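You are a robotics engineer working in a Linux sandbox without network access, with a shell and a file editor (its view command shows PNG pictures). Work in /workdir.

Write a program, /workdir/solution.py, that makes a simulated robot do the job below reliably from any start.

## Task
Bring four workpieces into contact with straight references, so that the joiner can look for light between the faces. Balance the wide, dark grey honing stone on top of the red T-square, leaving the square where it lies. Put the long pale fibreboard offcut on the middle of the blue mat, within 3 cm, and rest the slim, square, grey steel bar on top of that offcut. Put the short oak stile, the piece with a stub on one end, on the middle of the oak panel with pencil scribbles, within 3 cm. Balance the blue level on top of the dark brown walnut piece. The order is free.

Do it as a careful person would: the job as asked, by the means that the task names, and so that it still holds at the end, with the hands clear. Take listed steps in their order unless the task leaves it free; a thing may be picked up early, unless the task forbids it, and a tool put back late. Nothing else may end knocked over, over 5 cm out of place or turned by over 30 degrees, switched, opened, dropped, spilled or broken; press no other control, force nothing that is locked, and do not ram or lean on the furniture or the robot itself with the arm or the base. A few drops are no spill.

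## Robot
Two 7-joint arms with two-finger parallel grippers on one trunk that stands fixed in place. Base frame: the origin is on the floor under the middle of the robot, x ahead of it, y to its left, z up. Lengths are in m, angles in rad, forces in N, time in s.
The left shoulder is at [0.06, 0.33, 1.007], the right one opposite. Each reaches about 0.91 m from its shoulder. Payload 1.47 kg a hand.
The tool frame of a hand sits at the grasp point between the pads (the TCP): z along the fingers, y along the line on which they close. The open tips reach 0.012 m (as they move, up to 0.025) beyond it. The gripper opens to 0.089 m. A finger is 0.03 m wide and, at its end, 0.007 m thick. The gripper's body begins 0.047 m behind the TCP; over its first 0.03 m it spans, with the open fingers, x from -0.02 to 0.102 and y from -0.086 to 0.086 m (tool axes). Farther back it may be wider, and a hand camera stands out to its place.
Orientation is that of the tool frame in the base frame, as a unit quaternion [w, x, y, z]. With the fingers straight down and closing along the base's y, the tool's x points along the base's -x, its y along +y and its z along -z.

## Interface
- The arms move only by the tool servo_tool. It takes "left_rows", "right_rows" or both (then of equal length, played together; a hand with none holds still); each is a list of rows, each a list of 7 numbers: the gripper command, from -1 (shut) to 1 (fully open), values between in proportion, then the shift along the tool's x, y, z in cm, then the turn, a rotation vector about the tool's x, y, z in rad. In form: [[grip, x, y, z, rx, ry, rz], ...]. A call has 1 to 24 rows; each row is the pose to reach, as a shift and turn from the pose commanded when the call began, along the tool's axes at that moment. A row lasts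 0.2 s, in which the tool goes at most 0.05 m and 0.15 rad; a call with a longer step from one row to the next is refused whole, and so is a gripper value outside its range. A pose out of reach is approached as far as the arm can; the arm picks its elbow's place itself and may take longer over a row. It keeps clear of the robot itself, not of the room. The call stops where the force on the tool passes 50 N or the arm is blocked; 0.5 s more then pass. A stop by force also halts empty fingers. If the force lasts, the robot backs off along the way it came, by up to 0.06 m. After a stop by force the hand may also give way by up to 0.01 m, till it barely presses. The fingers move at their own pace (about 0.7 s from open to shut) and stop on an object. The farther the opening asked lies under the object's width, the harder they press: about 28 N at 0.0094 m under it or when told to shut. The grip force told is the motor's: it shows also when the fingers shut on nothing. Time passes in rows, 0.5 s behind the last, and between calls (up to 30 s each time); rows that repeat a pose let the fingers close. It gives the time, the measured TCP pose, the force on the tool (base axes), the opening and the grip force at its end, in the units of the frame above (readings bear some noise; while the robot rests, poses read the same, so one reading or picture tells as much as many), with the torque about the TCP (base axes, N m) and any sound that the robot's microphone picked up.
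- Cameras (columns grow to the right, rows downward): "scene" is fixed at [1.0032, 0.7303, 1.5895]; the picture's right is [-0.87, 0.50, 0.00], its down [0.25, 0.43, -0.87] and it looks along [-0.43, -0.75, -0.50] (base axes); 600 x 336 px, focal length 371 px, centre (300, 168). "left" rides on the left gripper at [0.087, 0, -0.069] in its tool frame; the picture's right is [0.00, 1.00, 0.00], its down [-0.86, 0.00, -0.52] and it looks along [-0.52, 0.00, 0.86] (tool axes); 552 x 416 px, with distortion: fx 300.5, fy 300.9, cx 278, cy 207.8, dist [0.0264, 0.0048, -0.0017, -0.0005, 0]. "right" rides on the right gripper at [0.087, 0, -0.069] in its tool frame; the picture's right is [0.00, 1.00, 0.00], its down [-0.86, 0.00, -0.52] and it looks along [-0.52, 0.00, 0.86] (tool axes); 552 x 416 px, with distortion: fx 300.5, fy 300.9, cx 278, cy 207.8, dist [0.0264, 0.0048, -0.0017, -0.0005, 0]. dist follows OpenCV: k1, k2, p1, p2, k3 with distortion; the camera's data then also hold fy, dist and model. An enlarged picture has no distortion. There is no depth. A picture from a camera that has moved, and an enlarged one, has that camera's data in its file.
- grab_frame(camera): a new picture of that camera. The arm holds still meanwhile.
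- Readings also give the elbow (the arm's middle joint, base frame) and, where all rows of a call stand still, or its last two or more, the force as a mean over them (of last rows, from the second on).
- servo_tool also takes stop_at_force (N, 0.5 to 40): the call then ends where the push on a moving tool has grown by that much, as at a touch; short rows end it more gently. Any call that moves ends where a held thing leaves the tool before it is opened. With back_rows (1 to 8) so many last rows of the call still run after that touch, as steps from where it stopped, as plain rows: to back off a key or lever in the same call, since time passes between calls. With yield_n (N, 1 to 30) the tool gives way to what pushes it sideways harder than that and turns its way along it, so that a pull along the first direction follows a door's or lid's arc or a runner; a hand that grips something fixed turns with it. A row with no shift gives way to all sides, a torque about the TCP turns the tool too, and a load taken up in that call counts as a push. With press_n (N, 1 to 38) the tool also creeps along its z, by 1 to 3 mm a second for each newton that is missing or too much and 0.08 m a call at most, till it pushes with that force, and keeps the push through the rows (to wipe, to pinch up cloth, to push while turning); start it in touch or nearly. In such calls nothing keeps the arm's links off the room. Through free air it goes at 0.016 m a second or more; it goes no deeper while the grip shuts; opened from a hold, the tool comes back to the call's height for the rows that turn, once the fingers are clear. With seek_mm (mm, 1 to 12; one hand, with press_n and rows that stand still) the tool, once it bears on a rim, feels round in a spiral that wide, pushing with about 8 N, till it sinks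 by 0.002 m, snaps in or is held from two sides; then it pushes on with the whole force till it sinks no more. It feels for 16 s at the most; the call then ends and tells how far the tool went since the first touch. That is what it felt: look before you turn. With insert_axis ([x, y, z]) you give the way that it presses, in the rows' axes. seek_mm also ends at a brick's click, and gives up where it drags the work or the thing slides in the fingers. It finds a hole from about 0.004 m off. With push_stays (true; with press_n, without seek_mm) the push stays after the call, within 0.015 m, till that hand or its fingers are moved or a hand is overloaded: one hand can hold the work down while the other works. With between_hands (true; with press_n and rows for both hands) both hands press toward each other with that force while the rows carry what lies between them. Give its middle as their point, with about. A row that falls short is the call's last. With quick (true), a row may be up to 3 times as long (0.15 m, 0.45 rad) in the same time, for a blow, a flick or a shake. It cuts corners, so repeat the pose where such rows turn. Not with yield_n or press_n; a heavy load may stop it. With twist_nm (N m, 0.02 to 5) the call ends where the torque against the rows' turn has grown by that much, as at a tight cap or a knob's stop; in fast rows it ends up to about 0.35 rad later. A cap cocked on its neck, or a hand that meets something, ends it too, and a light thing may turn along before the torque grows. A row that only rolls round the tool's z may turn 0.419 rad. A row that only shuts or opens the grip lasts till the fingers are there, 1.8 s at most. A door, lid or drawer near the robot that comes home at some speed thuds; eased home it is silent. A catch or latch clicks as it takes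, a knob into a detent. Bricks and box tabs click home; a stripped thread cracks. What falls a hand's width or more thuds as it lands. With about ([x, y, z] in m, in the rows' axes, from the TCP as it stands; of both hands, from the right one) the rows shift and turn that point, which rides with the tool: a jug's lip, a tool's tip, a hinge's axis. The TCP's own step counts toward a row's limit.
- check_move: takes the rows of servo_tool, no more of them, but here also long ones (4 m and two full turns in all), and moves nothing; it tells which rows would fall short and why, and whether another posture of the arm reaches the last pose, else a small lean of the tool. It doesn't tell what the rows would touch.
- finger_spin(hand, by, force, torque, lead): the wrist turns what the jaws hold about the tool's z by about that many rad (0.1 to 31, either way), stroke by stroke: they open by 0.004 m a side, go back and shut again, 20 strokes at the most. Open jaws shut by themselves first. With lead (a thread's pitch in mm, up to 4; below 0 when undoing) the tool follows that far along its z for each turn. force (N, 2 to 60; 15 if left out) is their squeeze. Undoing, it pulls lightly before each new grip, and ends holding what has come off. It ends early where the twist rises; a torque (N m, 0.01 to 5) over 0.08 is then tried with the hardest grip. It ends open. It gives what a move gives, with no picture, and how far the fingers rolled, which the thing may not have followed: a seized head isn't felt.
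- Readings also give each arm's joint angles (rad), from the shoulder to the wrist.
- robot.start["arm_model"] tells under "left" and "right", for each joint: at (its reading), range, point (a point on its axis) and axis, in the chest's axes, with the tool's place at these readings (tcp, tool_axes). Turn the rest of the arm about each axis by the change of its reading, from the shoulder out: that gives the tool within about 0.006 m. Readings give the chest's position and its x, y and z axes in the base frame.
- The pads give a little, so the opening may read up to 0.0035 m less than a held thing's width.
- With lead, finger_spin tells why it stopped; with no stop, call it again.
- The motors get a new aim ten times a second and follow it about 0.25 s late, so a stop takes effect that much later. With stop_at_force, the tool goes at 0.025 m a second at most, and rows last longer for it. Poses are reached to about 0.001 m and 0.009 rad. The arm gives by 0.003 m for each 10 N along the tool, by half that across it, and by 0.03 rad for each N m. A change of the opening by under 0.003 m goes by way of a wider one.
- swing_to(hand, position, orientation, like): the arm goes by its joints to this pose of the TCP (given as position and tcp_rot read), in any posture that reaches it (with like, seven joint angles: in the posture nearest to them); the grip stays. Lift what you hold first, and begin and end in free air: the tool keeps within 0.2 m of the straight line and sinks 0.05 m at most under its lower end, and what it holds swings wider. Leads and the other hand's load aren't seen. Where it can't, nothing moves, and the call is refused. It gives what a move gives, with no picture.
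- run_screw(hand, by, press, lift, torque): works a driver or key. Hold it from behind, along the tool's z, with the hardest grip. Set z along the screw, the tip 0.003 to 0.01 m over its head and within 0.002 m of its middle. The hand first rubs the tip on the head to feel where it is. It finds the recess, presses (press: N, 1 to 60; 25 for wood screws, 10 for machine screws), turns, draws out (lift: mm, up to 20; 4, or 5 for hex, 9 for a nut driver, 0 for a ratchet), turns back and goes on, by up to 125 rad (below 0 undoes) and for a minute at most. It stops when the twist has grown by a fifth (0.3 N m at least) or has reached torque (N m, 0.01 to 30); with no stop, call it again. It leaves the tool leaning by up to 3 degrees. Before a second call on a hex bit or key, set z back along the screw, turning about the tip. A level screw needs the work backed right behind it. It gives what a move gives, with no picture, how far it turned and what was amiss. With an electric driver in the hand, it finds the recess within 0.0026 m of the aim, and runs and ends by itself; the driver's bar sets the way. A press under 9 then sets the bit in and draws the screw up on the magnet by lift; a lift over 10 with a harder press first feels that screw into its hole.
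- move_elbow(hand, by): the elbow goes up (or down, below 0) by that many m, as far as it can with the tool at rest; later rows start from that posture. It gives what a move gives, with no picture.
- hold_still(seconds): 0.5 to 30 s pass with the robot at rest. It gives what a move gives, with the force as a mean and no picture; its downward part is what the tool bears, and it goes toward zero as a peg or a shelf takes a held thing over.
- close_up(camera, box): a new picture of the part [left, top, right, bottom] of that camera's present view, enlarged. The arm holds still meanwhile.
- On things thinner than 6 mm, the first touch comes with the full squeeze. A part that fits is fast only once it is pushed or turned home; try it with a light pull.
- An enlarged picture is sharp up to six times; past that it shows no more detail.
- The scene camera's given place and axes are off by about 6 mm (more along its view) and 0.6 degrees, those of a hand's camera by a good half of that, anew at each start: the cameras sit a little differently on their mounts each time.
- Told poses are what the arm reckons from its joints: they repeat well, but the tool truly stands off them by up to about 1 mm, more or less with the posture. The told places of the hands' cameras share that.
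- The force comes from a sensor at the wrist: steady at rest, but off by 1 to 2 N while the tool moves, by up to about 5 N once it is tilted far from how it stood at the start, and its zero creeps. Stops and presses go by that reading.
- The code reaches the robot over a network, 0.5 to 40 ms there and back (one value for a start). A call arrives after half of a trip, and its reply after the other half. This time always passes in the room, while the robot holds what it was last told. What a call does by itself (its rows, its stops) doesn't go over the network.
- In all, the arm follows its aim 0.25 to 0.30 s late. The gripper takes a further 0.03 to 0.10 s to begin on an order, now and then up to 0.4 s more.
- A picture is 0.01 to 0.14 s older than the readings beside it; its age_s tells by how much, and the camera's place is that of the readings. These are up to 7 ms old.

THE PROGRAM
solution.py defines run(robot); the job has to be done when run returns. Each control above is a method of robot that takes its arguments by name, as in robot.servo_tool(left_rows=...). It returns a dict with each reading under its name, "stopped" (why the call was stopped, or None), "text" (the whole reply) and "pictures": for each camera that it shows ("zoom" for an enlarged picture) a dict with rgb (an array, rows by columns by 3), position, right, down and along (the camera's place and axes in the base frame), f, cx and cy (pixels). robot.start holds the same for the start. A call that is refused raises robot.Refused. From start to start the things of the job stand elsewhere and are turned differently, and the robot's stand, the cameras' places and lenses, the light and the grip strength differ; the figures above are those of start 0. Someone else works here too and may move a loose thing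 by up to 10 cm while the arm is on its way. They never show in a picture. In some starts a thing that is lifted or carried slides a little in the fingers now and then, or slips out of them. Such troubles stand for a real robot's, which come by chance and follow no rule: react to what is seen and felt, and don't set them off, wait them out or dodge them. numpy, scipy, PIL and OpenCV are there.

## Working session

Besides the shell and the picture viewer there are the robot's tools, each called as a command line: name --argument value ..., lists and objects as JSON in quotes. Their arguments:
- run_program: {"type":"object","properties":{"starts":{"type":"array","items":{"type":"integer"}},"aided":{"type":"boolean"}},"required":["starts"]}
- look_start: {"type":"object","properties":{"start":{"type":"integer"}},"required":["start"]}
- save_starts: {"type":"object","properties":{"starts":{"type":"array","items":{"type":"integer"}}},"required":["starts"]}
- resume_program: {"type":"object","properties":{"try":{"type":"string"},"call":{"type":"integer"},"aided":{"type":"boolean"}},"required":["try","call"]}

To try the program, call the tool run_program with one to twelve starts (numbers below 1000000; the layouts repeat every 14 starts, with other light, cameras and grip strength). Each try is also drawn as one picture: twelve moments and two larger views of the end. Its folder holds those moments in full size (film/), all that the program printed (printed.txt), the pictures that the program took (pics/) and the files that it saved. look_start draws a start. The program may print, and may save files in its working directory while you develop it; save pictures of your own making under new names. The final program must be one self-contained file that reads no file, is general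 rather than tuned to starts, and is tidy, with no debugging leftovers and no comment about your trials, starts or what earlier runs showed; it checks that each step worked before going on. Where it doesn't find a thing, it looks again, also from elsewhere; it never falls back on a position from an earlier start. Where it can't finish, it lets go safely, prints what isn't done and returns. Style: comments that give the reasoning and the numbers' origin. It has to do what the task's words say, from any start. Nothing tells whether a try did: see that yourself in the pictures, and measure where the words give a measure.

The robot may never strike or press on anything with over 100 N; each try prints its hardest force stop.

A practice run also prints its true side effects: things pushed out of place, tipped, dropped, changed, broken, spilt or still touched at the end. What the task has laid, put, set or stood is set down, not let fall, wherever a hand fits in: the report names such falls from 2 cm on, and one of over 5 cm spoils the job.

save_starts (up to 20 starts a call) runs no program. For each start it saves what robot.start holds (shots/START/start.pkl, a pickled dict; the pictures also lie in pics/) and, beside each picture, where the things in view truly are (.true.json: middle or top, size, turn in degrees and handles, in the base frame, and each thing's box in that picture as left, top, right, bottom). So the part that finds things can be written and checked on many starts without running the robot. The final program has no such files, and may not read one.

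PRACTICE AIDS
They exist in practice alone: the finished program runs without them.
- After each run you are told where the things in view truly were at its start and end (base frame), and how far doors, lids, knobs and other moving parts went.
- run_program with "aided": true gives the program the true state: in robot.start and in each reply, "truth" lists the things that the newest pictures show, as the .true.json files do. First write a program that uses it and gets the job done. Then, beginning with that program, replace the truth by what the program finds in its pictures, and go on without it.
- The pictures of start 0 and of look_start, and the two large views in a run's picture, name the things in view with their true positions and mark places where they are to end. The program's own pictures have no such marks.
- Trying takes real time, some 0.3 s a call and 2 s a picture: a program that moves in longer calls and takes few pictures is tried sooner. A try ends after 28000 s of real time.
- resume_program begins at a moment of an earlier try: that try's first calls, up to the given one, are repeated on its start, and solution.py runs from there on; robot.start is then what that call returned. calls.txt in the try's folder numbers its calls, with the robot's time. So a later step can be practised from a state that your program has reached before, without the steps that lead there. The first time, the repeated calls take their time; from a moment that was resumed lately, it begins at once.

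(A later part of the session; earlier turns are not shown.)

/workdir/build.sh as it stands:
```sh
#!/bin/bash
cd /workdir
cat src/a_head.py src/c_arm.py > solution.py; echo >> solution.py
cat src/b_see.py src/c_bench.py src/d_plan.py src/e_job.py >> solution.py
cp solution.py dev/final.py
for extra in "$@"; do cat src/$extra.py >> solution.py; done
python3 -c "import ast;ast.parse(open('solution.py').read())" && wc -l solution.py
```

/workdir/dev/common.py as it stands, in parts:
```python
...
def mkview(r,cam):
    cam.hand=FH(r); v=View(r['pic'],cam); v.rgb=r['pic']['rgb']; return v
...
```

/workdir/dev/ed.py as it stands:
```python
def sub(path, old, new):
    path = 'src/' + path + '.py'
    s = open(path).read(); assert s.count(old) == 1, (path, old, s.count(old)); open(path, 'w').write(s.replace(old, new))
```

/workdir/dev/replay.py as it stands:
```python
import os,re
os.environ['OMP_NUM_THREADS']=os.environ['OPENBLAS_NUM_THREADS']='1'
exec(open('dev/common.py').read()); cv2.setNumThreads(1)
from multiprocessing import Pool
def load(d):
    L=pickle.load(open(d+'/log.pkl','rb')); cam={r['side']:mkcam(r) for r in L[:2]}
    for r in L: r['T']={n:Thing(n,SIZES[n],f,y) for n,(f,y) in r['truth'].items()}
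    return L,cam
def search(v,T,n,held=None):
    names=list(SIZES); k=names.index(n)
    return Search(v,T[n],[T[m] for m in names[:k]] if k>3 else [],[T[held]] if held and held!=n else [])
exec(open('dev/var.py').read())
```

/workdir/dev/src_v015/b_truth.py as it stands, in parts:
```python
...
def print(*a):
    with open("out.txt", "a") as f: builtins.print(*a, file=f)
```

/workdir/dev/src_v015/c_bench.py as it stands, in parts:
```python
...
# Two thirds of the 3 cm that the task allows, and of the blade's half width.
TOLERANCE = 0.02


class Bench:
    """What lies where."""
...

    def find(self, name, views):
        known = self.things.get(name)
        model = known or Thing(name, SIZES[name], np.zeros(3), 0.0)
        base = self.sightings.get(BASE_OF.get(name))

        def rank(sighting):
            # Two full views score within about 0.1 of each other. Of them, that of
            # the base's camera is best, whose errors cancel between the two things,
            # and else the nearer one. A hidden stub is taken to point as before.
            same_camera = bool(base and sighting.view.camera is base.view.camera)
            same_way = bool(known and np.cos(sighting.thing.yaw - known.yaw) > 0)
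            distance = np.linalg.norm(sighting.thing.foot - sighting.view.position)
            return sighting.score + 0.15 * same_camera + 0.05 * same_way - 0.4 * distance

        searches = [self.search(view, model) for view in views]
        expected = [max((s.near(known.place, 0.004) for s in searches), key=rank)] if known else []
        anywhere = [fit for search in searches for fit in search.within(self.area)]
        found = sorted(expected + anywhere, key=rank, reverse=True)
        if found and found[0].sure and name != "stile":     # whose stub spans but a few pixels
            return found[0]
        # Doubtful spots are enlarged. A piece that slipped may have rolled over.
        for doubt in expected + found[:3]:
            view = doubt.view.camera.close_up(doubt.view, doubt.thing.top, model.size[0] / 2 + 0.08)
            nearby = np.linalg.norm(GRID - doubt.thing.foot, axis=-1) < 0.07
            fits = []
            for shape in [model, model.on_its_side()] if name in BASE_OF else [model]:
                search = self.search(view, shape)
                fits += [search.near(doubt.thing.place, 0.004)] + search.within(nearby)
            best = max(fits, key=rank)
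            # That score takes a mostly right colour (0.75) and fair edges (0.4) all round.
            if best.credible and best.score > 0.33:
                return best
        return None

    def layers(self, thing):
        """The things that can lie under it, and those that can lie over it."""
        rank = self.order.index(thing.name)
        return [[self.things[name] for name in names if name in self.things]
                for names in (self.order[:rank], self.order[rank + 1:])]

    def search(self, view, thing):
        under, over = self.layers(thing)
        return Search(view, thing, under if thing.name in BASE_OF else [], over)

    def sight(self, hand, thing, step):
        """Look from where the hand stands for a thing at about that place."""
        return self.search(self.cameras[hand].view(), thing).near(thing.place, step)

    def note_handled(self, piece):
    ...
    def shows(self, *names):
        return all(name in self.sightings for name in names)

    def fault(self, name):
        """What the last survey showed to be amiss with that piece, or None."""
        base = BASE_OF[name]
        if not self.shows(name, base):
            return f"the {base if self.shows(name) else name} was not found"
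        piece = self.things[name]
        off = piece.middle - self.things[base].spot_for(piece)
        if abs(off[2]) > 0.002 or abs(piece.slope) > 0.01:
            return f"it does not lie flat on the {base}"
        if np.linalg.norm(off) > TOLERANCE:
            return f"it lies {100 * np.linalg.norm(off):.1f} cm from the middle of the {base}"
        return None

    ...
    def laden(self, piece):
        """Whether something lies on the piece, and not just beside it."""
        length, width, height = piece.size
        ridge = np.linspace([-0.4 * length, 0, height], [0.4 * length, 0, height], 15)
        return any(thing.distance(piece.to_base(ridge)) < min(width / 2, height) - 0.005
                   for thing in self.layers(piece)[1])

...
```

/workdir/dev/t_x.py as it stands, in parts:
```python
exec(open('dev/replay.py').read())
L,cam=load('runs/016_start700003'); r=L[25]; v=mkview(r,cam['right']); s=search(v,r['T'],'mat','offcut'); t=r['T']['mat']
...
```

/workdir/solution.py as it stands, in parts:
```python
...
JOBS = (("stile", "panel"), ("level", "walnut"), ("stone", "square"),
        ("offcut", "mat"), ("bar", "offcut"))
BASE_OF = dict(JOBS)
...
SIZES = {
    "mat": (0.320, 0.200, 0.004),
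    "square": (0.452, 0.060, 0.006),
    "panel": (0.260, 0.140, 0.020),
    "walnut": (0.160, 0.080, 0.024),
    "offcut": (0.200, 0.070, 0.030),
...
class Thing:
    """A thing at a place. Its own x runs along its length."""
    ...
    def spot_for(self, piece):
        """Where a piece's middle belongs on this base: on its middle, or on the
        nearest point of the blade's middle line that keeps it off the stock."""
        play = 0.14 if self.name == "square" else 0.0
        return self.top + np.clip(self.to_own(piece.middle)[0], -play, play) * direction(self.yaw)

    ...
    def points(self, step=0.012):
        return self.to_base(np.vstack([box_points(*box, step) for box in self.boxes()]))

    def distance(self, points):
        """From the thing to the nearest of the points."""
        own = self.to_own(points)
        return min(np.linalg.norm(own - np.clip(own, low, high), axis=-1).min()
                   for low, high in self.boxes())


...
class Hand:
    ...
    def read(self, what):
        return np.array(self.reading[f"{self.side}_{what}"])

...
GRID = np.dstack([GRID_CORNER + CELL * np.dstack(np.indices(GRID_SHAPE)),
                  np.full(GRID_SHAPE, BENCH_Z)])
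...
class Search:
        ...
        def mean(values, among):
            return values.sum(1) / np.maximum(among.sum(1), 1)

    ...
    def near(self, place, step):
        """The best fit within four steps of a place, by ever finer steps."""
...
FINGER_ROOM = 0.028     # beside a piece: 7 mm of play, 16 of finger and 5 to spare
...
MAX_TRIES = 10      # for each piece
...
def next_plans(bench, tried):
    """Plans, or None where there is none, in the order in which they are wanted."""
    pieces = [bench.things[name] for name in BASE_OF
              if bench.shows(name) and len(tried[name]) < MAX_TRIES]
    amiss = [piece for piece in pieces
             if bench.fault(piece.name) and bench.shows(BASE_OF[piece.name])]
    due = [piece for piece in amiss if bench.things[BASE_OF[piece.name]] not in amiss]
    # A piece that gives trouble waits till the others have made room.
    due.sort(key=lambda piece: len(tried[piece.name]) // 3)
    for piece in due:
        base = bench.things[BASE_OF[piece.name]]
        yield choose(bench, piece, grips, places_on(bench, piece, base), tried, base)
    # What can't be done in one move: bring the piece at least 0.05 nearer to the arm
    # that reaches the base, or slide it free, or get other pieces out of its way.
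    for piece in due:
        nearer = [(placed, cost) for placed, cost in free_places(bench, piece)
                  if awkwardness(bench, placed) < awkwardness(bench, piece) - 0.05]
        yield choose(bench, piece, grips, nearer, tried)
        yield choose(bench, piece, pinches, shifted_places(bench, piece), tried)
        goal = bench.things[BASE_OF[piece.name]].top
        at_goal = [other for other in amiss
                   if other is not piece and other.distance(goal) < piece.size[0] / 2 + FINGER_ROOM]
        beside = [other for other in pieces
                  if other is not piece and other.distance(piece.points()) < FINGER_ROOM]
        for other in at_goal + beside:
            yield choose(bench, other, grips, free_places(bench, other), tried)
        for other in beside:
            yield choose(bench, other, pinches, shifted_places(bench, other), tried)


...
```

View /workdir/dev/m.png

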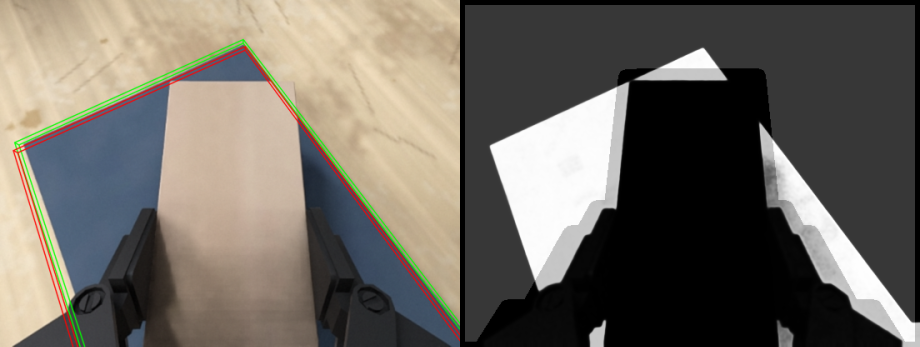

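```bash
cd /workdir && python3 - <<'E'
exec(open('dev/ed.py').read())
s=open('src/c_bench.py').read()
sub('c_bench',s[s.index('    def find(self'):s.index('        searches = [self.search')],'''    def merit(self, sighting):
        """A sighting's score, with what else speaks for it or against it. Two good
        fits of one thing score within about 0.1 of each other."""
        thing, view = sighting.thing, sighting.view
        known, base = self.things.get(thing.name), self.sightings.get(BASE_OF.get(thing.name))
        merit = sighting.score - 0.4 * np.linalg.norm(thing.foot - view.position)
        if known and np.cos(thing.yaw - known.yaw) > 0:
            merit += 0.05   # a hidden stub is taken to point as before
        if base and view.camera is base.view.camera:
            # A camera errs by up to 0.015, but alike for a base and what lies on it.
            stacked = known and base.thing.distance(known.foot) < 0.01
            merit += 0.6 if stacked and sighting.credible else 0.15
        if any(other.distance((thing.foot + thing.top) / 2) < min(thing.size) / 2 - 0.003
               for other in self.layers(thing)[0]):
            # What lies on top looks the same as if it lay lower and farther
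            # off, but there it would be partly inside the other thing.
            merit -= 0.2
        return merit

    def find(self, name, views):
        known = self.things.get(name)
        model = known or Thing(name, SIZES[name], np.zeros(3), 0.0)
''')
sub('c_bench','''        expected = [max((s.near(known.place, 0.004) for s in searches), key=rank)] if known else []
''','''        expected = [search.near(known.place, 0.004) for search in searches if known]
        expected = sorted(expected, key=self.merit)[-1:]
''')
sub('c_bench','key=rank, reverse=True','key=self.merit, reverse=True')
sub('c_bench','max(fits, key=rank)','max(fits, key=self.merit)')
sub('c_bench','''        return self.search(self.cameras[hand].view(), thing).near(thing.place, step)
''','''        search = self.search(self.cameras[hand].view(), thing)
        # Coarse steps reach farther, fine ones stray less where little of it shows.
        return max((search.near(thing.place, step / finer) for finer in (4, 2, 1)),
                   key=lambda sighting: sighting.score)
''')
sub('c_bench','''        if np.linalg.norm(off) > TOLERANCE:
''','''        if np.linalg.norm(off) > (LADEN_TOLERANCE if self.laden(piece) else TOLERANCE):
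''')
sub('c_bench','''TOLERANCE = 0.02
''','''TOLERANCE = 0.02
# A stack is not taken apart for the few mm by which one survey differs from the next.
LADEN_TOLERANCE = 0.027
''')
sub('d_plan','''        at_goal = [other for other in amiss
                   if other is not piece and other.distance(goal) < piece.size[0] / 2 + FINGER_ROOM]
        beside = [other for other in pieces
                  if other is not piece and other.distance(piece.points()) < FINGER_ROOM]
''','''        # Only those are moved that have tries left for being laid again.
        others = [other for other in pieces
                  if other is not piece and len(tried[other.name]) < MAX_TRIES - 3]
        at_goal = [other for other in others
                   if other in amiss and other.distance(goal) < piece.size[0] / 2 + FINGER_ROOM]
        beside = [other for other in others if other.distance(piece.points()) < FINGER_ROOM]
''')
E
./build.sh; awk 'length>100{print FNR": "$0}' solution.py
cat > dev/t_last.py <<'E'
# replay the last survey of each logged run (all pieces laid), with and without knowing that the bar was laid
exec(open('dev/replay.py').read()); exec(open(sys.argv[1]).read())
def one(d):
    L,cam=load(d); i=max(k for k in range(len(L)-1) if L[k]['side']=='left' and L[k+1]['side']=='right' and 'dist' in L[k]['pic'] and 'dist' in L[k+1]['pic'])
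    T=L[-1]['T']; out=[]
    if abs(T['bar'].foot[2]-1.074)>0.002: return []
    views=[mkview(r,cam[r['side']]) for r in L[i:i+2]]
    for c in cam.values(): c.close_up=lambda v,p,r:v
    for fresh in (0,1):
        b=Bench.__new__(Bench); b.order=list(SIZES); b.things=dict(T); b.sightings={}
        if fresh: b.things['bar']=L[3]['T']['bar']
        b.area=np.uint8(np.any([np.linalg.norm(GRID-T[n].foot,axis=-1)<0.1 for n in('mat','square','walnut')],0))
        for n in b.order:
            if n in('stile','panel') or fresh and n not in('mat','offcut','bar'): continue
            s=b.find(n,views)
            if s: b.sightings[n],b.things[n]=s,s.thing
        for n,m in JOBS[3 if fresh else 1:]:
            if not b.shows(n,m): out.append((d[5:],fresh,n,999,0)); continue
            e=(b.things[n].middle-b.things[m].spot_for(b.things[n]))-(T[n].middle-T[m].spot_for(T[n]))
            out.append((d[5:],fresh,n,round(1000*np.linalg.norm(e)),b.sightings[n].view is b.sightings[m].view))
    return out
R=sum(Pool().map(one,glob.glob('runs/008*')+glob.glob('runs/01[236]*')),[])
for f in(0,1): print({n:(round(np.mean(E),1).item(),max(E)) for n in BASE_OF if (E:=[r[3] for r in R if r[1:3]==(f,n)])})
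print([r for r in R if r[3]>8 or not r[4]])
E
python3 dev/t_last.py dev/src_v015/c_bench.py | cut -c1-600; python3 dev/t_last.py src/c_bench.py | cut -c1-600
```

```text
1202 solution.py
{'level': (65.3, 999), 'stone': (1.2, 4), 'offcut': (2.8, 6), 'bar': (3.2, 45)}
{'offcut': (2.8, 6), 'bar': (3.3, 45)}
[('008_start29', 0, 'level', 999, 0), ('008_start30', 0, 'stone', 3, False), ('013_start49', 0, 'level', 11, False), ('012_start46', 0, 'level', 999, 0), ('016_start700003', 0, 'bar', 45, True), ('016_start700003', 1, 'bar', 45, True)]
{'level': (65.1, 999), 'stone': (1.2, 4), 'offcut': (2.8, 6), 'bar': (1.8, 4)}
{'offcut': (2.8, 6), 'bar': (2.0, 6)}
[('008_start29', 0, 'level', 999, 0), ('012_start46', 0, 'level', 999, 0)]
```

```bash
cd /workdir && for d in 008_start29 012_start46; do grep "find level" runs/$d/out.txt | tail -1 | cut -c1-130; done; ./build.sh; md5sum solution.py; grep -c "truth" solution.py
```

```text
  find level v74 r [ 0.563 -0.495  3.065] sc 0.84 col 0.88 edge 0.81 seen 1.00 slope 0.00 w 0.028 err [-1.  8.  0.] -0.4
  find level v81 r [ 0.585 -0.479  0.01 ] sc 0.83 col 0.88 edge 0.80 seen 1.00 slope 0.00 w 0.022 err [ 2. -3. -3.] 89.6
1202 solution.py
e183651f1b529bc044d0fa51b0868636  solution.py
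0
```

run_program --starts '[700003,714003,728003,742009,756012,770005]'

```text
start 700003: the program ran to its end; ended at 187 s after 110 calls; force stops 0; side effects: none; picture: runs/017_start700003/film.png
truly, at the start (base frame, m): honing stone middle [0.512, -0.104, 1.05], turned 8.0 degrees; long t-square middle [0.695, -0.39, 1.044], turned -90.0 degrees; fibreboard offcut middle [0.587, 0.184, 1.055], turned -90.0 degrees; top side of the mat top [0.74, 0.05, 1.044], turned -90.0 degrees; steel parallel block middle [0.565, -0.37, 1.051], turned -90.0 degrees; tenoned oak stile middle [0.523, -0.47, 1.055], turned -90.0 degrees; pencilled oak panel middle [0.949, -0.341, 1.05], turned 149.0 degrees; pocket level middle [0.58, -0.57, 1.051], turned -90.0 degrees; walnut sample block middle [0.506, -0.718, 1.052], turned -21.0 degrees; pale pencil middle [0.517, 0.31, 1.043], turned -75.0 degrees
truly, at the end (base frame, m): honing stone middle [0.729, -0.389, 1.056], turned -60.0 degrees; long t-square middle [0.695, -0.39, 1.044], turned -90.0 degrees; fibreboard offcut middle [0.735, 0.039, 1.059], turned -119.0 degrees; top side of the mat top [0.74, 0.05, 1.044], turned -90.0 degrees; steel parallel block middle [0.734, 0.038, 1.085], turned -29.0 degrees; tenoned oak stile middle [0.947, -0.341, 1.075], turned -91.0 degrees; pencilled oak panel middle [0.949, -0.341, 1.05], turned 149.0 degrees; pocket level middle [0.507, -0.717, 1.075], turned 159.0 degrees; walnut sample block middle [0.506, -0.718, 1.052], turned -21.0 degrees; pale pencil middle [0.517, 0.31, 1.043], turned -75.0 degrees
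All pieces lie on their references.

start 714003: the program ran to its end; ended at 188 s after 110 calls; force stops 0; side effects: none; picture: runs/017_start714003/film.png
truly, at the start (base frame, m): honing stone middle [0.512, -0.104, 1.05], turned 8.0 degrees; long t-square middle [0.695, -0.39, 1.044], turned -90.0 degrees; fibreboard offcut middle [0.587, 0.184, 1.055], turned -90.0 degrees; top side of the mat top [0.74, 0.05, 1.044], turned -90.0 degrees; steel parallel block middle [0.565, -0.37, 1.051], turned -90.0 degrees; tenoned oak stile middle [0.523, -0.47, 1.055], turned -90.0 degrees; pencilled oak panel middle [0.949, -0.341, 1.05], turned 149.0 degrees; pocket level middle [0.58, -0.57, 1.051], turned -90.0 degrees; walnut sample block middle [0.506, -0.718, 1.052], turned -21.0 degrees; non-slip mat middle [0.74, 0.05, 1.042], turned -90.0 degrees; pale pencil middle [0.517, 0.31, 1.043], turned -75.0 degrees
truly, at the end (base frame, m): honing stone middle [0.729, -0.392, 1.056], turned -59.0 degrees; long t-square middle [0.695, -0.39, 1.044], turned -90.0 degrees; fibreboard offcut middle [0.745, 0.055, 1.059], turned -135.0 degrees; top side of the mat top [0.74, 0.05, 1.044], turned -90.0 degrees; steel parallel block middle [0.747, 0.055, 1.085], turned -45.0 degrees; tenoned oak stile middle [0.957, -0.342, 1.075], turned -90.0 degrees; pencilled oak panel middle [0.949, -0.341, 1.05], turned 149.0 degrees; pocket level middle [0.508, -0.718, 1.075], turned 160.0 degrees; walnut sample block middle [0.506, -0.718, 1.052], turned -21.0 degrees; pale pencil middle [0.517, 0.31, 1.043], turned -75.0 degrees
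All pieces lie on their references.

start 728003: the program ran to its end; ended at 189 s after 111 calls; force stops 0; side effects: none; picture: runs/017_start728003/film.png
truly, at the start (base frame, m): honing stone middle [0.512, -0.104, 1.05], turned 8.0 degrees; long t-square middle [0.695, -0.39, 1.044], turned -90.0 degrees; fibreboard offcut middle [0.587, 0.184, 1.055], turned -90.0 degrees; top side of the mat top [0.74, 0.05, 1.044], turned -90.0 degrees; steel parallel block middle [0.565, -0.37, 1.051], turned -90.0 degrees; tenoned oak stile middle [0.522, -0.47, 1.055], turned -90.0 degrees; pencilled oak panel middle [0.949, -0.341, 1.05], turned 149.0 degrees; pocket level middle [0.58, -0.57, 1.051], turned -90.0 degrees; walnut sample block middle [0.506, -0.718, 1.052], turned -21.0 degrees; pale pencil middle [0.517, 0.31, 1.043], turned -75.0 degrees
truly, at the end (base frame, m): honing stone middle [0.726, -0.385, 1.056], turned -45.0 degrees; long t-square middle [0.695, -0.39, 1.044], turned -90.0 degrees; fibreboard offcut middle [0.74, 0.048, 1.059], turned -135.0 degrees; top side of the mat top [0.74, 0.05, 1.044], turned -90.0 degrees; steel parallel block middle [0.737, 0.049, 1.085], turned -45.0 degrees; tenoned oak stile middle [0.951, -0.341, 1.075], turned -91.0 degrees; pencilled oak panel middle [0.949, -0.341, 1.05], turned 149.0 degrees; pocket level middle [0.505, -0.72, 1.075], turned 159.0 degrees; walnut sample block middle [0.506, -0.718, 1.052], turned -21.0 degrees; pale pencil middle [0.517, 0.31, 1.043], turned -75.0 degrees
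All pieces lie on their references.

start 742009: the program ran to its end; ended at 209 s after 124 calls; force stops 0; side effects: none; picture: runs/017_start742009/film.png
truly, at the start (base frame, m): honing stone middle [0.58, -0.17, 1.05], turned -90.0 degrees; long t-square middle [0.695, -0.29, 1.044], turned -90.0 degrees; fibreboard offcut middle [0.577, 0.14, 1.055], turned -90.0 degrees; top side of the mat top [0.74, 0.15, 1.044], turned -90.0 degrees; steel parallel block middle [0.565, -0.27, 1.051], turned -90.0 degrees; tenoned oak stile middle [0.523, -0.37, 1.055], turned -90.0 degrees; pencilled oak panel middle [0.921, -0.153, 1.05], turned 77.0 degrees; pocket level middle [0.58, -0.47, 1.051], turned -90.0 degrees; walnut sample block middle [0.522, -0.606, 1.052], turned -82.0 degrees
truly, at the end (base frame, m): honing stone middle [0.73, -0.294, 1.056], turned -60.0 degrees; long t-square middle [0.695, -0.29, 1.044], turned -90.0 degrees; fibreboard offcut middle [0.739, 0.149, 1.059], turned 30.0 degrees; top side of the mat top [0.74, 0.15, 1.044], turned -90.0 degrees; steel parallel block middle [0.739, 0.147, 1.085], turned -59.0 degrees; tenoned oak stile middle [0.922, -0.156, 1.075], turned -78.0 degrees; pencilled oak panel middle [0.921, -0.153, 1.05], turned 77.0 degrees; pocket level middle [0.522, -0.607, 1.075], turned -82.0 degrees; walnut sample block middle [0.522, -0.606, 1.052], turned -82.0 degrees; pale pencil middle [0.517, 0.41, 1.043], turned -75.0 degrees
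Setback with the stone: stopped in row 4 (right hand): the held thing left the tool; the commanded pose is now the measured one
All pieces lie on their references.

start 756012: the program ran to its end; ended at 225 s after 137 calls; force stops 0; side effects: none; picture: runs/017_start756012/film.png
truly, at the start (base frame, m): honing stone middle [0.507, -0.157, 1.05], turned 54.0 degrees; long t-square middle [0.695, -0.29, 1.044], turned -90.0 degrees; fibreboard offcut middle [0.512, 0.114, 1.055], turned -90.0 degrees; top side of the mat top [0.74, 0.15, 1.044], turned -90.0 degrees; steel parallel block middle [0.565, -0.27, 1.051], turned -90.0 degrees; tenoned oak stile middle [0.522, -0.37, 1.055], turned -90.0 degrees; pencilled oak panel middle [0.948, -0.373, 1.05], turned -32.0 degrees; pocket level middle [0.58, -0.47, 1.051], turned -90.0 degrees; walnut sample block middle [0.536, -0.594, 1.052], turned 164.0 degrees; non-slip mat middle [0.74, 0.15, 1.042], turned -90.0 degrees; pale pencil middle [0.517, 0.41, 1.043], turned -75.0 degrees
truly, at the end (base frame, m): honing stone middle [0.727, -0.291, 1.056], turned 120.0 degrees; long t-square middle [0.695, -0.29, 1.044], turned -90.0 degrees; fibreboard offcut middle [0.74, 0.15, 1.059], turned 30.0 degrees; top side of the mat top [0.74, 0.15, 1.044], turned -90.0 degrees; steel parallel block middle [0.742, 0.152, 1.085], turned -59.0 degrees; tenoned oak stile middle [0.95, -0.371, 1.075], turned -92.0 degrees; pencilled oak panel middle [0.948, -0.373, 1.05], turned -32.0 degrees; pocket level middle [0.536, -0.594, 1.075], turned -16.0 degrees; walnut sample block middle [0.536, -0.594, 1.052], turned 164.0 degrees; pale pencil middle [0.517, 0.41, 1.043], turned -75.0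 degrees
Setback with the stile: the stile is not where it was seen
Setback with the level: stopped in row 12 (right hand): the held thing left the tool; the commanded pose is now the measured one
All pieces lie on their references.

start 770005: the program ran to its end; ended at 222 s after 131 calls; force stops 0; side effects: none; picture: runs/017_start770005/film.png
truly, at the start (base frame, m): honing stone middle [0.552, 0.119, 1.05], turned -1.0 degrees; long t-square middle [0.745, -0.04, 1.044], turned -90.0 degrees; fibreboard offcut middle [0.598, 0.468, 1.055], turned -90.0 degrees; top side of the mat top [0.79, 0.4, 1.044], turned -90.0 degrees; steel parallel block middle [0.615, -0.02, 1.051], turned -90.0 degrees; tenoned oak stile middle [0.573, -0.12, 1.055], turned -90.0 degrees; pencilled oak panel middle [0.986, -0.098, 1.05], turned -45.0 degrees; pocket level middle [0.63, -0.22, 1.051], turned -90.0 degrees; walnut sample block middle [0.702, -0.356, 1.052], turned -96.0 degrees
truly, at the end (base frame, m): honing stone middle [0.78, -0.039, 1.056], turned -60.0 degrees; long t-square middle [0.745, -0.04, 1.044], turned -90.0 degrees; fibreboard offcut middle [0.791, 0.398, 1.059], turned -150.0 degrees; top side of the mat top [0.79, 0.4, 1.044], turned -90.0 degrees; steel parallel block middle [0.79, 0.399, 1.085], turned -61.0 degrees; tenoned oak stile middle [0.976, -0.102, 1.075], turned -76.0 degrees; pencilled oak panel middle [0.986, -0.098, 1.05], turned -45.0 degrees; pocket level middle [0.701, -0.357, 1.075], turned -96.0 degrees; walnut sample block middle [0.702, -0.356, 1.052], turned -96.0 degrees
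Setback with the offcut: the offcut is not where it was seen
All pieces lie on their references.
```

```bash
cd /workdir && python3 - <<'E'
import pickle,numpy as np
L=pickle.load(open('runs/008_start29/log.pkl','rb'))
print([(i,r['side'][0],round(np.degrees(np.arctan2(r['axes'][0,1],-r['axes'][1,1])))) for i,r in enumerate(L) if 'dist' in r['pic']][-6:])
E
```

```text
[(71, 'l', 0), (72, 'l', -30), (73, 'l', 0), (74, 'r', 0), (78, 'l', 30), (79, 'r', 30)]
```

run_program --starts '[910000,910001,910002,910004,910005,910006,910007,910008,910009,910010,910011,910013]'

```text
start 910000: the program ran to its end; ended at 201 s after 121 calls; force stops 0; side effects: none; picture: runs/018_start910000/film.png
truly, at the start (base frame, m): honing stone middle [0.528, 0.017, 1.05], turned -158.0 degrees; long t-square middle [0.695, -0.19, 1.044], turned -90.0 degrees; fibreboard offcut middle [0.582, 0.26, 1.055], turned -90.0 degrees; top side of the mat top [0.74, 0.25, 1.044], turned -90.0 degrees; steel parallel block middle [0.565, -0.17, 1.051], turned -90.0 degrees; tenoned oak stile middle [0.522, -0.27, 1.055], turned -90.0 degrees; pencilled oak panel middle [0.915, -0.228, 1.05], turned -84.0 degrees; pocket level middle [0.58, -0.37, 1.051], turned -90.0 degrees; walnut sample block middle [0.581, -0.528, 1.052], turned -118.0 degrees
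truly, at the end (base frame, m): honing stone middle [0.726, -0.191, 1.056], turned 121.0 degrees; long t-square middle [0.695, -0.19, 1.044], turned -90.0 degrees; fibreboard offcut middle [0.738, 0.25, 1.059], turned -30.0 degrees; top side of the mat top [0.74, 0.25, 1.044], turned -90.0 degrees; steel parallel block middle [0.738, 0.25, 1.085], turned -120.0 degrees; tenoned oak stile middle [0.919, -0.229, 1.075], turned -83.0 degrees; pencilled oak panel middle [0.915, -0.228, 1.05], turned -84.0 degrees; pocket level middle [0.581, -0.528, 1.075], turned -118.0 degrees; walnut sample block middle [0.581, -0.528, 1.052], turned -118.0 degrees
Setback with the bar: the bar is not where it was seen
All pieces lie on their references.

start 910001: the program ran to its end; ended at 196 s after 112 calls; force stops 0; side effects: none; picture: runs/018_start910001/film.png
truly, at the start (base frame, m): honing stone middle [0.499, -0.052, 1.05], turned 154.0 degrees; long t-square middle [0.695, -0.19, 1.044], turned -90.0 degrees; fibreboard offcut middle [0.513, 0.311, 1.055], turned -90.0 degrees; top side of the mat top [0.74, 0.25, 1.044], turned -90.0 degrees; steel parallel block middle [0.565, -0.17, 1.051], turned -90.0 degrees; tenoned oak stile middle [0.522, -0.27, 1.055], turned -90.0 degrees; pencilled oak panel middle [0.92, -0.275, 1.05], turned 71.0 degrees; pocket level middle [0.58, -0.37, 1.051], turned -90.0 degrees; walnut sample block middle [0.563, -0.506, 1.052], turned -94.0 degrees; non-slip mat middle [0.74, 0.25, 1.042], turned -90.0 degrees
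truly, at the end (base frame, m): honing stone middle [0.73, -0.192, 1.056], turned 120.0 degrees; long t-square middle [0.695, -0.19, 1.044], turned -90.0 degrees; fibreboard offcut middle [0.742, 0.252, 1.059], turned -15.0 degrees; top side of the mat top [0.74, 0.25, 1.044], turned -90.0 degrees; steel parallel block middle [0.744, 0.252, 1.085], turned -105.0 degrees; tenoned oak stile middle [0.925, -0.276, 1.075], turned -87.0 degrees; pencilled oak panel middle [0.92, -0.275, 1.05], turned 71.0 degrees; pocket level middle [0.561, -0.506, 1.075], turned -94.0 degrees; walnut sample block middle [0.563, -0.506, 1.052], turned -94.0 degrees
All pieces lie on their references.

start 910002: the program ran to its end; ended at 194 s after 112 calls; force stops 0; side effects: none; picture: runs/018_start910002/film.png
truly, at the start (base frame, m): honing stone middle [0.54, -0.05, 1.05], turned 20.0 degrees; long t-square middle [0.695, -0.19, 1.044], turned -90.0 degrees; fibreboard offcut middle [0.536, 0.147, 1.055], turned -90.0 degrees; top side of the mat top [0.74, 0.25, 1.044], turned -90.0 degrees; steel parallel block middle [0.565, -0.17, 1.051], turned -90.0 degrees; tenoned oak stile middle [0.522, -0.27, 1.055], turned -90.0 degrees; pencilled oak panel middle [0.933, -0.224, 1.05], turned 56.0 degrees; pocket level middle [0.58, -0.37, 1.051], turned -90.0 degrees; walnut sample block middle [0.716, -0.538, 1.052], turned -105.0 degrees; non-slip mat middle [0.74, 0.25, 1.042], turned -90.0 degrees
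truly, at the end (base frame, m): honing stone middle [0.728, -0.19, 1.056], turned -60.0 degrees; long t-square middle [0.695, -0.19, 1.044], turned -90.0 degrees; fibreboard offcut middle [0.742, 0.25, 1.059], turned -15.0 degrees; top side of the mat top [0.74, 0.25, 1.044], turned -90.0 degrees; steel parallel block middle [0.743, 0.25, 1.085], turned -106.0 degrees; tenoned oak stile middle [0.935, -0.226, 1.075], turned -82.0 degrees; pencilled oak panel middle [0.933, -0.224, 1.05], turned 56.0 degrees; pocket level middle [0.717, -0.535, 1.075], turned -104.0 degrees; walnut sample block middle [0.716, -0.538, 1.052], turned -105.0 degrees
All pieces lie on their references.

start 910004: the program ran to its end; ended at 185 s after 111 calls; force stops 0; side effects: none; picture: runs/018_start910004/film.png
truly, at the start (base frame, m): honing stone middle [0.511, 0.009, 1.05], turned 29.0 degrees; long t-square middle [0.695, -0.19, 1.044], turned -90.0 degrees; fibreboard offcut middle [0.58, 0.265, 1.055], turned -90.0 degrees; top side of the mat top [0.74, 0.25, 1.044], turned -90.0 degrees; steel parallel block middle [0.565, -0.17, 1.051], turned -90.0 degrees; tenoned oak stile middle [0.522, -0.27, 1.055], turned -90.0 degrees; pencilled oak panel middle [0.958, -0.294, 1.05], turned 98.0 degrees; pocket level middle [0.58, -0.37, 1.051], turned -90.0 degrees; walnut sample block middle [0.58, -0.48, 1.052], turned -90.0 degrees
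truly, at the end (base frame, m): honing stone middle [0.727, -0.194, 1.056], turned -60.0 degrees; long t-square middle [0.695, -0.19, 1.044], turned -90.0 degrees; fibreboard offcut middle [0.737, 0.254, 1.059], turned -30.0 degrees; top side of the mat top [0.74, 0.25, 1.044], turned -90.0 degrees; steel parallel block middle [0.74, 0.253, 1.085], turned -120.0 degrees; tenoned oak stile middle [0.962, -0.296, 1.075], turned -87.0 degrees; pencilled oak panel middle [0.958, -0.294, 1.05], turned 98.0 degrees; pocket level middle [0.579, -0.481, 1.075], turned -90.0 degrees; walnut sample block middle [0.58, -0.48, 1.052], turned -90.0 degrees
All pieces lie on their references.

start 910005: the program ran to its end; ended at 200 s after 120 calls; force stops 0; side effects: none; picture: runs/018_start910005/film.png
truly, at the start (base frame, m): honing stone middle [0.552, 0.119, 1.05], turned -1.0 degrees; long t-square middle [0.745, -0.04, 1.044], turned -90.0 degrees; fibreboard offcut middle [0.598, 0.468, 1.055], turned -90.0 degrees; top side of the mat top [0.79, 0.4, 1.044], turned -90.0 degrees; steel parallel block middle [0.615, -0.02, 1.051], turned -90.0 degrees; tenoned oak stile middle [0.572, -0.12, 1.055], turned -90.0 degrees; pencilled oak panel middle [0.986, -0.098, 1.05], turned -45.0 degrees; pocket level middle [0.63, -0.22, 1.051], turned -90.0 degrees; walnut sample block middle [0.702, -0.356, 1.052], turned -96.0 degrees
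truly, at the end (base frame, m): honing stone middle [0.778, -0.036, 1.056], turned -45.0 degrees; long t-square middle [0.745, -0.04, 1.044], turned -90.0 degrees; fibreboard offcut middle [0.791, 0.401, 1.059], turned -165.0 degrees; top side of the mat top [0.79, 0.4, 1.044], turned -90.0 degrees; steel parallel block middle [0.79, 0.401, 1.085], turned -75.0 degrees; tenoned oak stile middle [0.987, -0.097, 1.075], turned -76.0 degrees; pencilled oak panel middle [0.986, -0.098, 1.05], turned -45.0 degrees; pocket level middle [0.702, -0.356, 1.075], turned -96.0 degrees; walnut sample block middle [0.702, -0.356, 1.052], turned -96.0 degrees
All pieces lie on their references.

start 910006: the program ran to its end; ended at 226 s after 133 calls; force stops 0; side effects: none; picture: runs/018_start910006/film.png
truly, at the start (base frame, m): honing stone middle [0.521, 0.227, 1.05], turned 106.0 degrees; long t-square middle [0.695, 0.11, 1.044], turned -90.0 degrees; fibreboard offcut middle [0.547, 0.412, 1.055], turned -90.0 degrees; top side of the mat top [0.74, 0.55, 1.044], turned -90.0 degrees; steel parallel block middle [0.565, 0.13, 1.051], turned -90.0 degrees; tenoned oak stile middle [0.523, 0.03, 1.055], turned -90.0 degrees; pencilled oak panel middle [0.94, 0.271, 1.05], turned 93.0 degrees; pocket level middle [0.58, -0.07, 1.051], turned -90.0 degrees; walnut sample block middle [0.678, -0.225, 1.052], turned -83.0 degrees; pale pencil middle [0.518, 0.81, 1.043], turned -75.0 degrees
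truly, at the end (base frame, m): honing stone middle [0.731, 0.109, 1.056], turned 44.0 degrees; long t-square middle [0.695, 0.11, 1.044], turned -90.0 degrees; fibreboard offcut middle [0.739, 0.548, 1.059], turned -119.0 degrees; top side of the mat top [0.74, 0.55, 1.044], turned -90.0 degrees; steel parallel block middle [0.739, 0.547, 1.085], turned -30.0 degrees; tenoned oak stile middle [0.941, 0.268, 1.075], turned -94.0 degrees; pencilled oak panel middle [0.94, 0.271, 1.05], turned 93.0 degrees; pocket level middle [0.676, -0.225, 1.075], turned -83.0 degrees; walnut sample block middle [0.678, -0.225, 1.052], turned -83.0 degrees
Setback with the stile: the stile is not where it was seen
Setback with the offcut: stopped in row 4 (left hand): the held thing left the tool; the commanded pose is now the measured one
All pieces lie on their references.

start 910007: the program ran to its end; ended at 176 s after 107 calls; force stops 0; side effects: none; picture: runs/018_start910007/film.png
truly, at the start (base frame, m): honing stone middle [0.536, 0.51, 1.05], turned -85.0 degrees; long t-square middle [0.695, 0.21, 1.044], turned -90.0 degrees; fibreboard offcut middle [0.526, 0.661, 1.055], turned -90.0 degrees; top side of the mat top [0.74, 0.65, 1.044], turned -90.0 degrees; steel parallel block middle [0.565, 0.23, 1.051], turned -90.0 degrees; tenoned oak stile middle [0.523, 0.13, 1.055], turned -90.0 degrees; pencilled oak panel middle [0.893, 0.337, 1.05], turned -91.0 degrees; pocket level middle [0.58, 0.03, 1.051], turned -90.0 degrees; walnut sample block middle [0.508, -0.133, 1.052], turned 45.0 degrees
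truly, at the end (base frame, m): honing stone middle [0.725, 0.218, 1.056], turned -150.0 degrees; long t-square middle [0.695, 0.21, 1.044], turned -90.0 degrees; fibreboard offcut middle [0.736, 0.645, 1.059], turned -135.0 degrees; steel parallel block middle [0.734, 0.644, 1.085], turned -45.0 degrees; tenoned oak stile middle [0.896, 0.335, 1.075], turned -89.0 degrees; pencilled oak panel middle [0.893, 0.337, 1.05], turned -91.0 degrees; pocket level middle [0.509, -0.129, 1.075], turned -134.0 degrees; walnut sample block middle [0.508, -0.133, 1.052], turned 45.0 degrees
All pieces lie on their references.

start 910008: the program ran to its end; ended at 262 s after 155 calls; force stops 0; side effects: none; picture: runs/018_start910008/film.png
truly, at the start (base frame, m): honing stone middle [0.498, 0.34, 1.05], turned -122.0 degrees; long t-square middle [0.695, 0.21, 1.044], turned -90.0 degrees; fibreboard offcut middle [0.474, 0.605, 1.055], turned -90.0 degrees; top side of the mat top [0.74, 0.65, 1.044], turned -90.0 degrees; steel parallel block middle [0.565, 0.23, 1.051], turned -90.0 degrees; tenoned oak stile middle [0.523, 0.13, 1.055], turned -90.0 degrees; pencilled oak panel middle [0.885, 0.093, 1.05], turned 99.0 degrees; pocket level middle [0.58, 0.03, 1.051], turned -90.0 degrees; walnut sample block middle [0.507, -0.087, 1.052], turned 153.0 degrees
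truly, at the end (base frame, m): honing stone middle [0.727, 0.212, 1.056], turned -150.0 degrees; long t-square middle [0.695, 0.21, 1.044], turned -90.0 degrees; fibreboard offcut middle [0.742, 0.65, 1.059], turned -120.0 degrees; top side of the mat top [0.74, 0.65, 1.044], turned -90.0 degrees; steel parallel block middle [0.74, 0.649, 1.085], turned -30.0 degrees; tenoned oak stile middle [0.89, 0.092, 1.075], turned -95.0 degrees; pencilled oak panel middle [0.885, 0.093, 1.05], turned 99.0 degrees; pocket level middle [0.506, -0.087, 1.075], turned -27.0 degrees; walnut sample block middle [0.507, -0.087, 1.052], turned 153.0 degrees
Setback with the level: the level slipped out
Setback with the offcut: stopped in row 11 (left hand): the held thing left the tool; the commanded pose is now the measured one
Setback with the offcut: stopped in row 4 (left hand): the held thing left the tool; the commanded pose is now the measured one
All pieces lie on their references.

start 910009: the program ran to its end; ended at 182 s after 109 calls; force stops 0; side effects: none; picture: runs/018_start910009/film.png
truly, at the start (base frame, m): honing stone middle [0.58, -0.17, 1.05], turned -90.0 degrees; long t-square middle [0.695, -0.29, 1.044], turned -90.0 degrees; fibreboard offcut middle [0.577, 0.14, 1.055], turned -90.0 degrees; top side of the mat top [0.74, 0.15, 1.044], turned -90.0 degrees; steel parallel block middle [0.565, -0.27, 1.051], turned -90.0 degrees; tenoned oak stile middle [0.522, -0.37, 1.055], turned -90.0 degrees; pencilled oak panel middle [0.921, -0.153, 1.05], turned 77.0 degrees; pocket level middle [0.58, -0.47, 1.051], turned -90.0 degrees; walnut sample block middle [0.522, -0.606, 1.052], turned -82.0 degrees; pale pencil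 middle [0.517, 0.41, 1.043], turned -75.0 degrees; non-slip mat middle [0.74, 0.15, 1.042], turned -90.0 degrees
truly, at the end (base frame, m): honing stone middle [0.728, -0.287, 1.056], turned -59.0 degrees; long t-square middle [0.695, -0.29, 1.044], turned -90.0 degrees; fibreboard offcut middle [0.74, 0.151, 1.059], turned 30.0 degrees; top side of the mat top [0.74, 0.15, 1.044], turned -90.0 degrees; steel parallel block middle [0.739, 0.153, 1.085], turned -60.0 degrees; tenoned oak stile middle [0.926, -0.151, 1.075], turned -78.0 degrees; pencilled oak panel middle [0.921, -0.153, 1.05], turned 77.0 degrees; pocket level middle [0.52, -0.606, 1.075], turned -82.0 degrees; walnut sample block middle [0.522, -0.606, 1.052], turned -82.0 degrees; pale pencil middle [0.517, 0.41, 1.043], turned -75.0 degrees
All pieces lie on their references.

start 910010: the program ran to its end; ended at 207 s after 121 calls; force stops 0; side effects: none; picture: runs/018_start910010/film.png
truly, at the start (base frame, m): honing stone middle [0.52, -0.03, 1.05], turned -149.0 degrees; long t-square middle [0.695, -0.19, 1.044], turned -90.0 degrees; fibreboard offcut middle [0.578, 0.292, 1.055], turned -90.0 degrees; top side of the mat top [0.74, 0.25, 1.044], turned -90.0 degrees; steel parallel block middle [0.565, -0.17, 1.051], turned -90.0 degrees; tenoned oak stile middle [0.523, -0.27, 1.055], turned -90.0 degrees; pencilled oak panel middle [0.956, -0.322, 1.05], turned -120.0 degrees; pocket level middle [0.58, -0.37, 1.051], turned -90.0 degrees; walnut sample block middle [0.611, -0.531, 1.052], turned -120.0 degrees
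truly, at the end (base frame, m): honing stone middle [0.731, -0.192, 1.056], turned 150.0 degrees; long t-square middle [0.695, -0.19, 1.044], turned -90.0 degrees; fibreboard offcut middle [0.74, 0.25, 1.059], turned -30.0 degrees; top side of the mat top [0.74, 0.25, 1.044], turned -90.0 degrees; steel parallel block middle [0.738, 0.25, 1.085], turned -120.0 degrees; tenoned oak stile middle [0.961, -0.321, 1.075], turned -89.0 degrees; pencilled oak panel middle [0.956, -0.322, 1.05], turned -120.0 degrees; pocket level middle [0.61, -0.53, 1.075], turned -120.0 degrees; walnut sample block middle [0.611, -0.531, 1.052], turned -120.0 degrees
Setback with the level: the level is not where it was seen
All pieces lie on their references.

start 910011: the program ran to its end; ended at 181 s after 110 calls; force stops 0; side effects: none; picture: runs/018_start910011/film.png
truly, at the start (base frame, m): honing stone middle [0.519, 0.114, 1.05], turned 164.0 degrees; long t-square middle [0.695, -0.09, 1.044], turned -90.0 degrees; fibreboard offcut middle [0.591, 0.297, 1.055], turned -90.0 degrees; top side of the mat top [0.74, 0.35, 1.044], turned -90.0 degrees; steel parallel block middle [0.565, -0.07, 1.051], turned -90.0 degrees; tenoned oak stile middle [0.522, -0.17, 1.055], turned -90.0 degrees; pencilled oak panel middle [0.938, -0.308, 1.05], turned -161.0 degrees; pocket level middle [0.58, -0.27, 1.051], turned -90.0 degrees; walnut sample block middle [0.631, -0.43, 1.052], turned 68.0 degrees
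truly, at the end (base frame, m): honing stone middle [0.727, -0.092, 1.056], turned 150.0 degrees; long t-square middle [0.695, -0.09, 1.044], turned -90.0 degrees; fibreboard offcut middle [0.74, 0.346, 1.059], turned -15.0 degrees; top side of the mat top [0.74, 0.35, 1.044], turned -90.0 degrees; steel parallel block middle [0.739, 0.347, 1.085], turned -105.0 degrees; tenoned oak stile middle [0.941, -0.31, 1.075], turned -89.0 degrees; pencilled oak panel middle [0.938, -0.308, 1.05], turned -161.0 degrees; pocket level middle [0.631, -0.43, 1.075], turned -112.0 degrees; walnut sample block middle [0.631, -0.43, 1.052], turned 68.0 degrees
All pieces lie on their references.

start 910013: the program ran to its end; ended at 203 s after 119 calls; force stops 0; side effects: none; picture: runs/018_start910013/film.png
truly, at the start (base frame, m): honing stone middle [0.514, -0.038, 1.05], turned -106.0 degrees; long t-square middle [0.695, -0.19, 1.044], turned -90.0 degrees; fibreboard offcut middle [0.602, 0.183, 1.055], turned -90.0 degrees; top side of the mat top [0.74, 0.25, 1.044], turned -90.0 degrees; steel parallel block middle [0.565, -0.17, 1.051], turned -90.0 degrees; tenoned oak stile middle [0.522, -0.27, 1.055], turned -90.0 degrees; pencilled oak panel middle [0.946, -0.201, 1.05], turned 160.0 degrees; pocket level middle [0.58, -0.37, 1.051], turned -90.0 degrees; walnut sample block middle [0.52, -0.512, 1.052], turned -148.0 degrees
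truly, at the end (base frame, m): honing stone middle [0.728, -0.188, 1.056], turned -60.0 degrees; long t-square middle [0.695, -0.19, 1.044], turned -90.0 degrees; fibreboard offcut middle [0.738, 0.251, 1.059], turned -30.0 degrees; top side of the mat top [0.74, 0.25, 1.044], turned -90.0 degrees; steel parallel block middle [0.739, 0.251, 1.085], turned -121.0 degrees; tenoned oak stile middle [0.952, -0.2, 1.075], turned -81.0 degrees; pencilled oak panel middle [0.946, -0.201, 1.05], turned 160.0 degrees; pocket level middle [0.522, -0.512, 1.075], turned -147.0 degrees; walnut sample block middle [0.52, -0.512, 1.052], turned -148.0 degrees
Setback with the level: the level is not where it was seen
All pieces lie on their references.
```

```bash
cd /workdir && md5sum solution.py && wc -l solution.py && python3 -c "import ast;ast.parse(open('solution.py').read());print('parses')" && grep -nE "open\(|pickle|truth|imwrite|\.save\(" solution.py; ls runs | tail -20
```

```text
e183651f1b529bc044d0fa51b0868636  solution.py
1202 solution.py
parses
015_start980012
016_start700003
017_start700003
017_start714003
017_start728003
017_start742009
017_start756012
017_start770005
018_start910000
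018_start910001
018_start910002
018_start910004
018_start910005
018_start910006
018_start910007
018_start910008
018_start910009
018_start910010
018_start910011
018_start910013
```

View /workdir/runs/018_start910008/film.png

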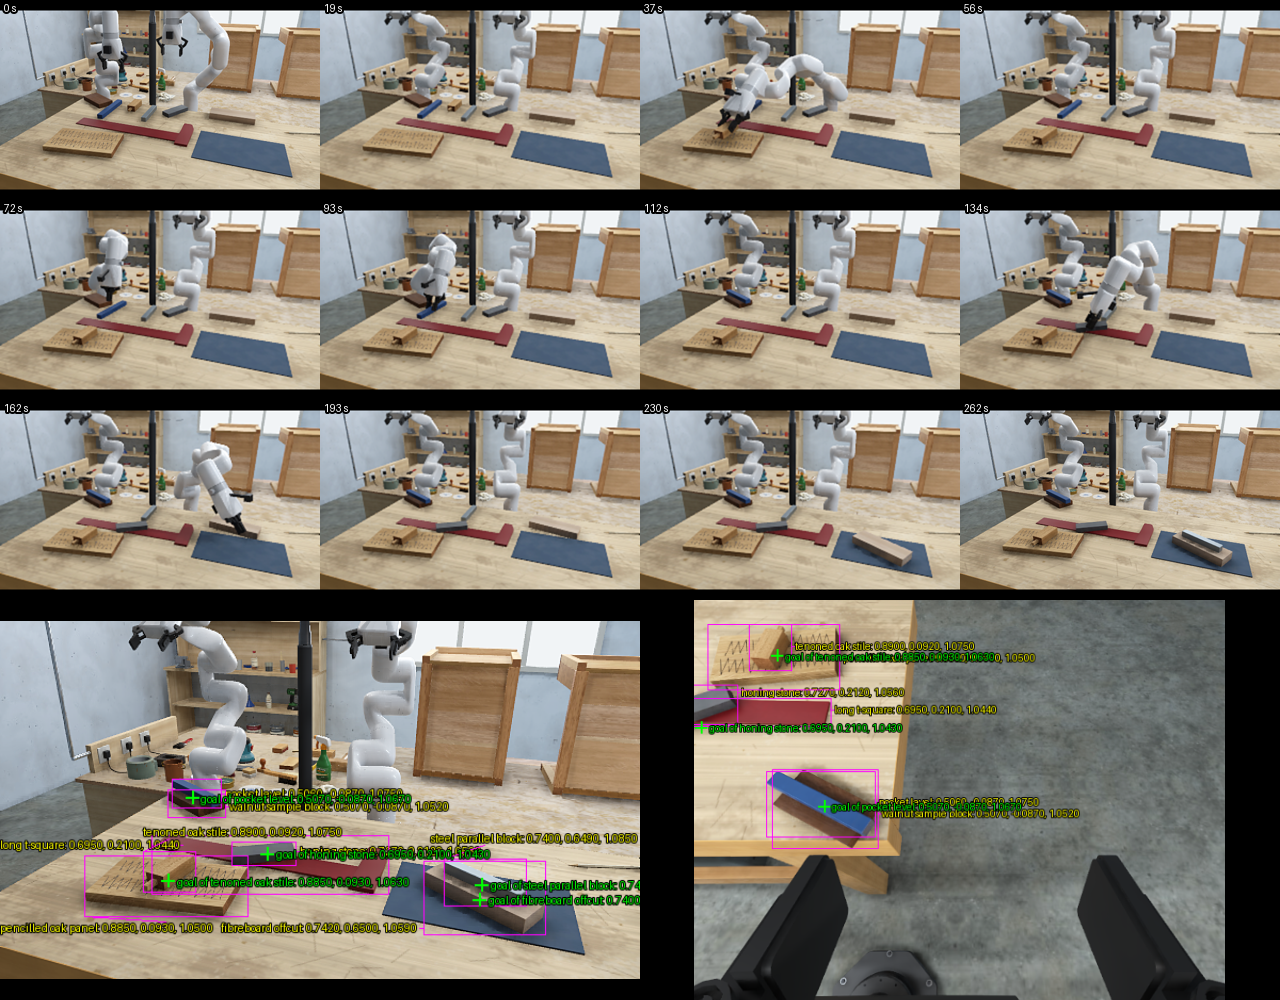

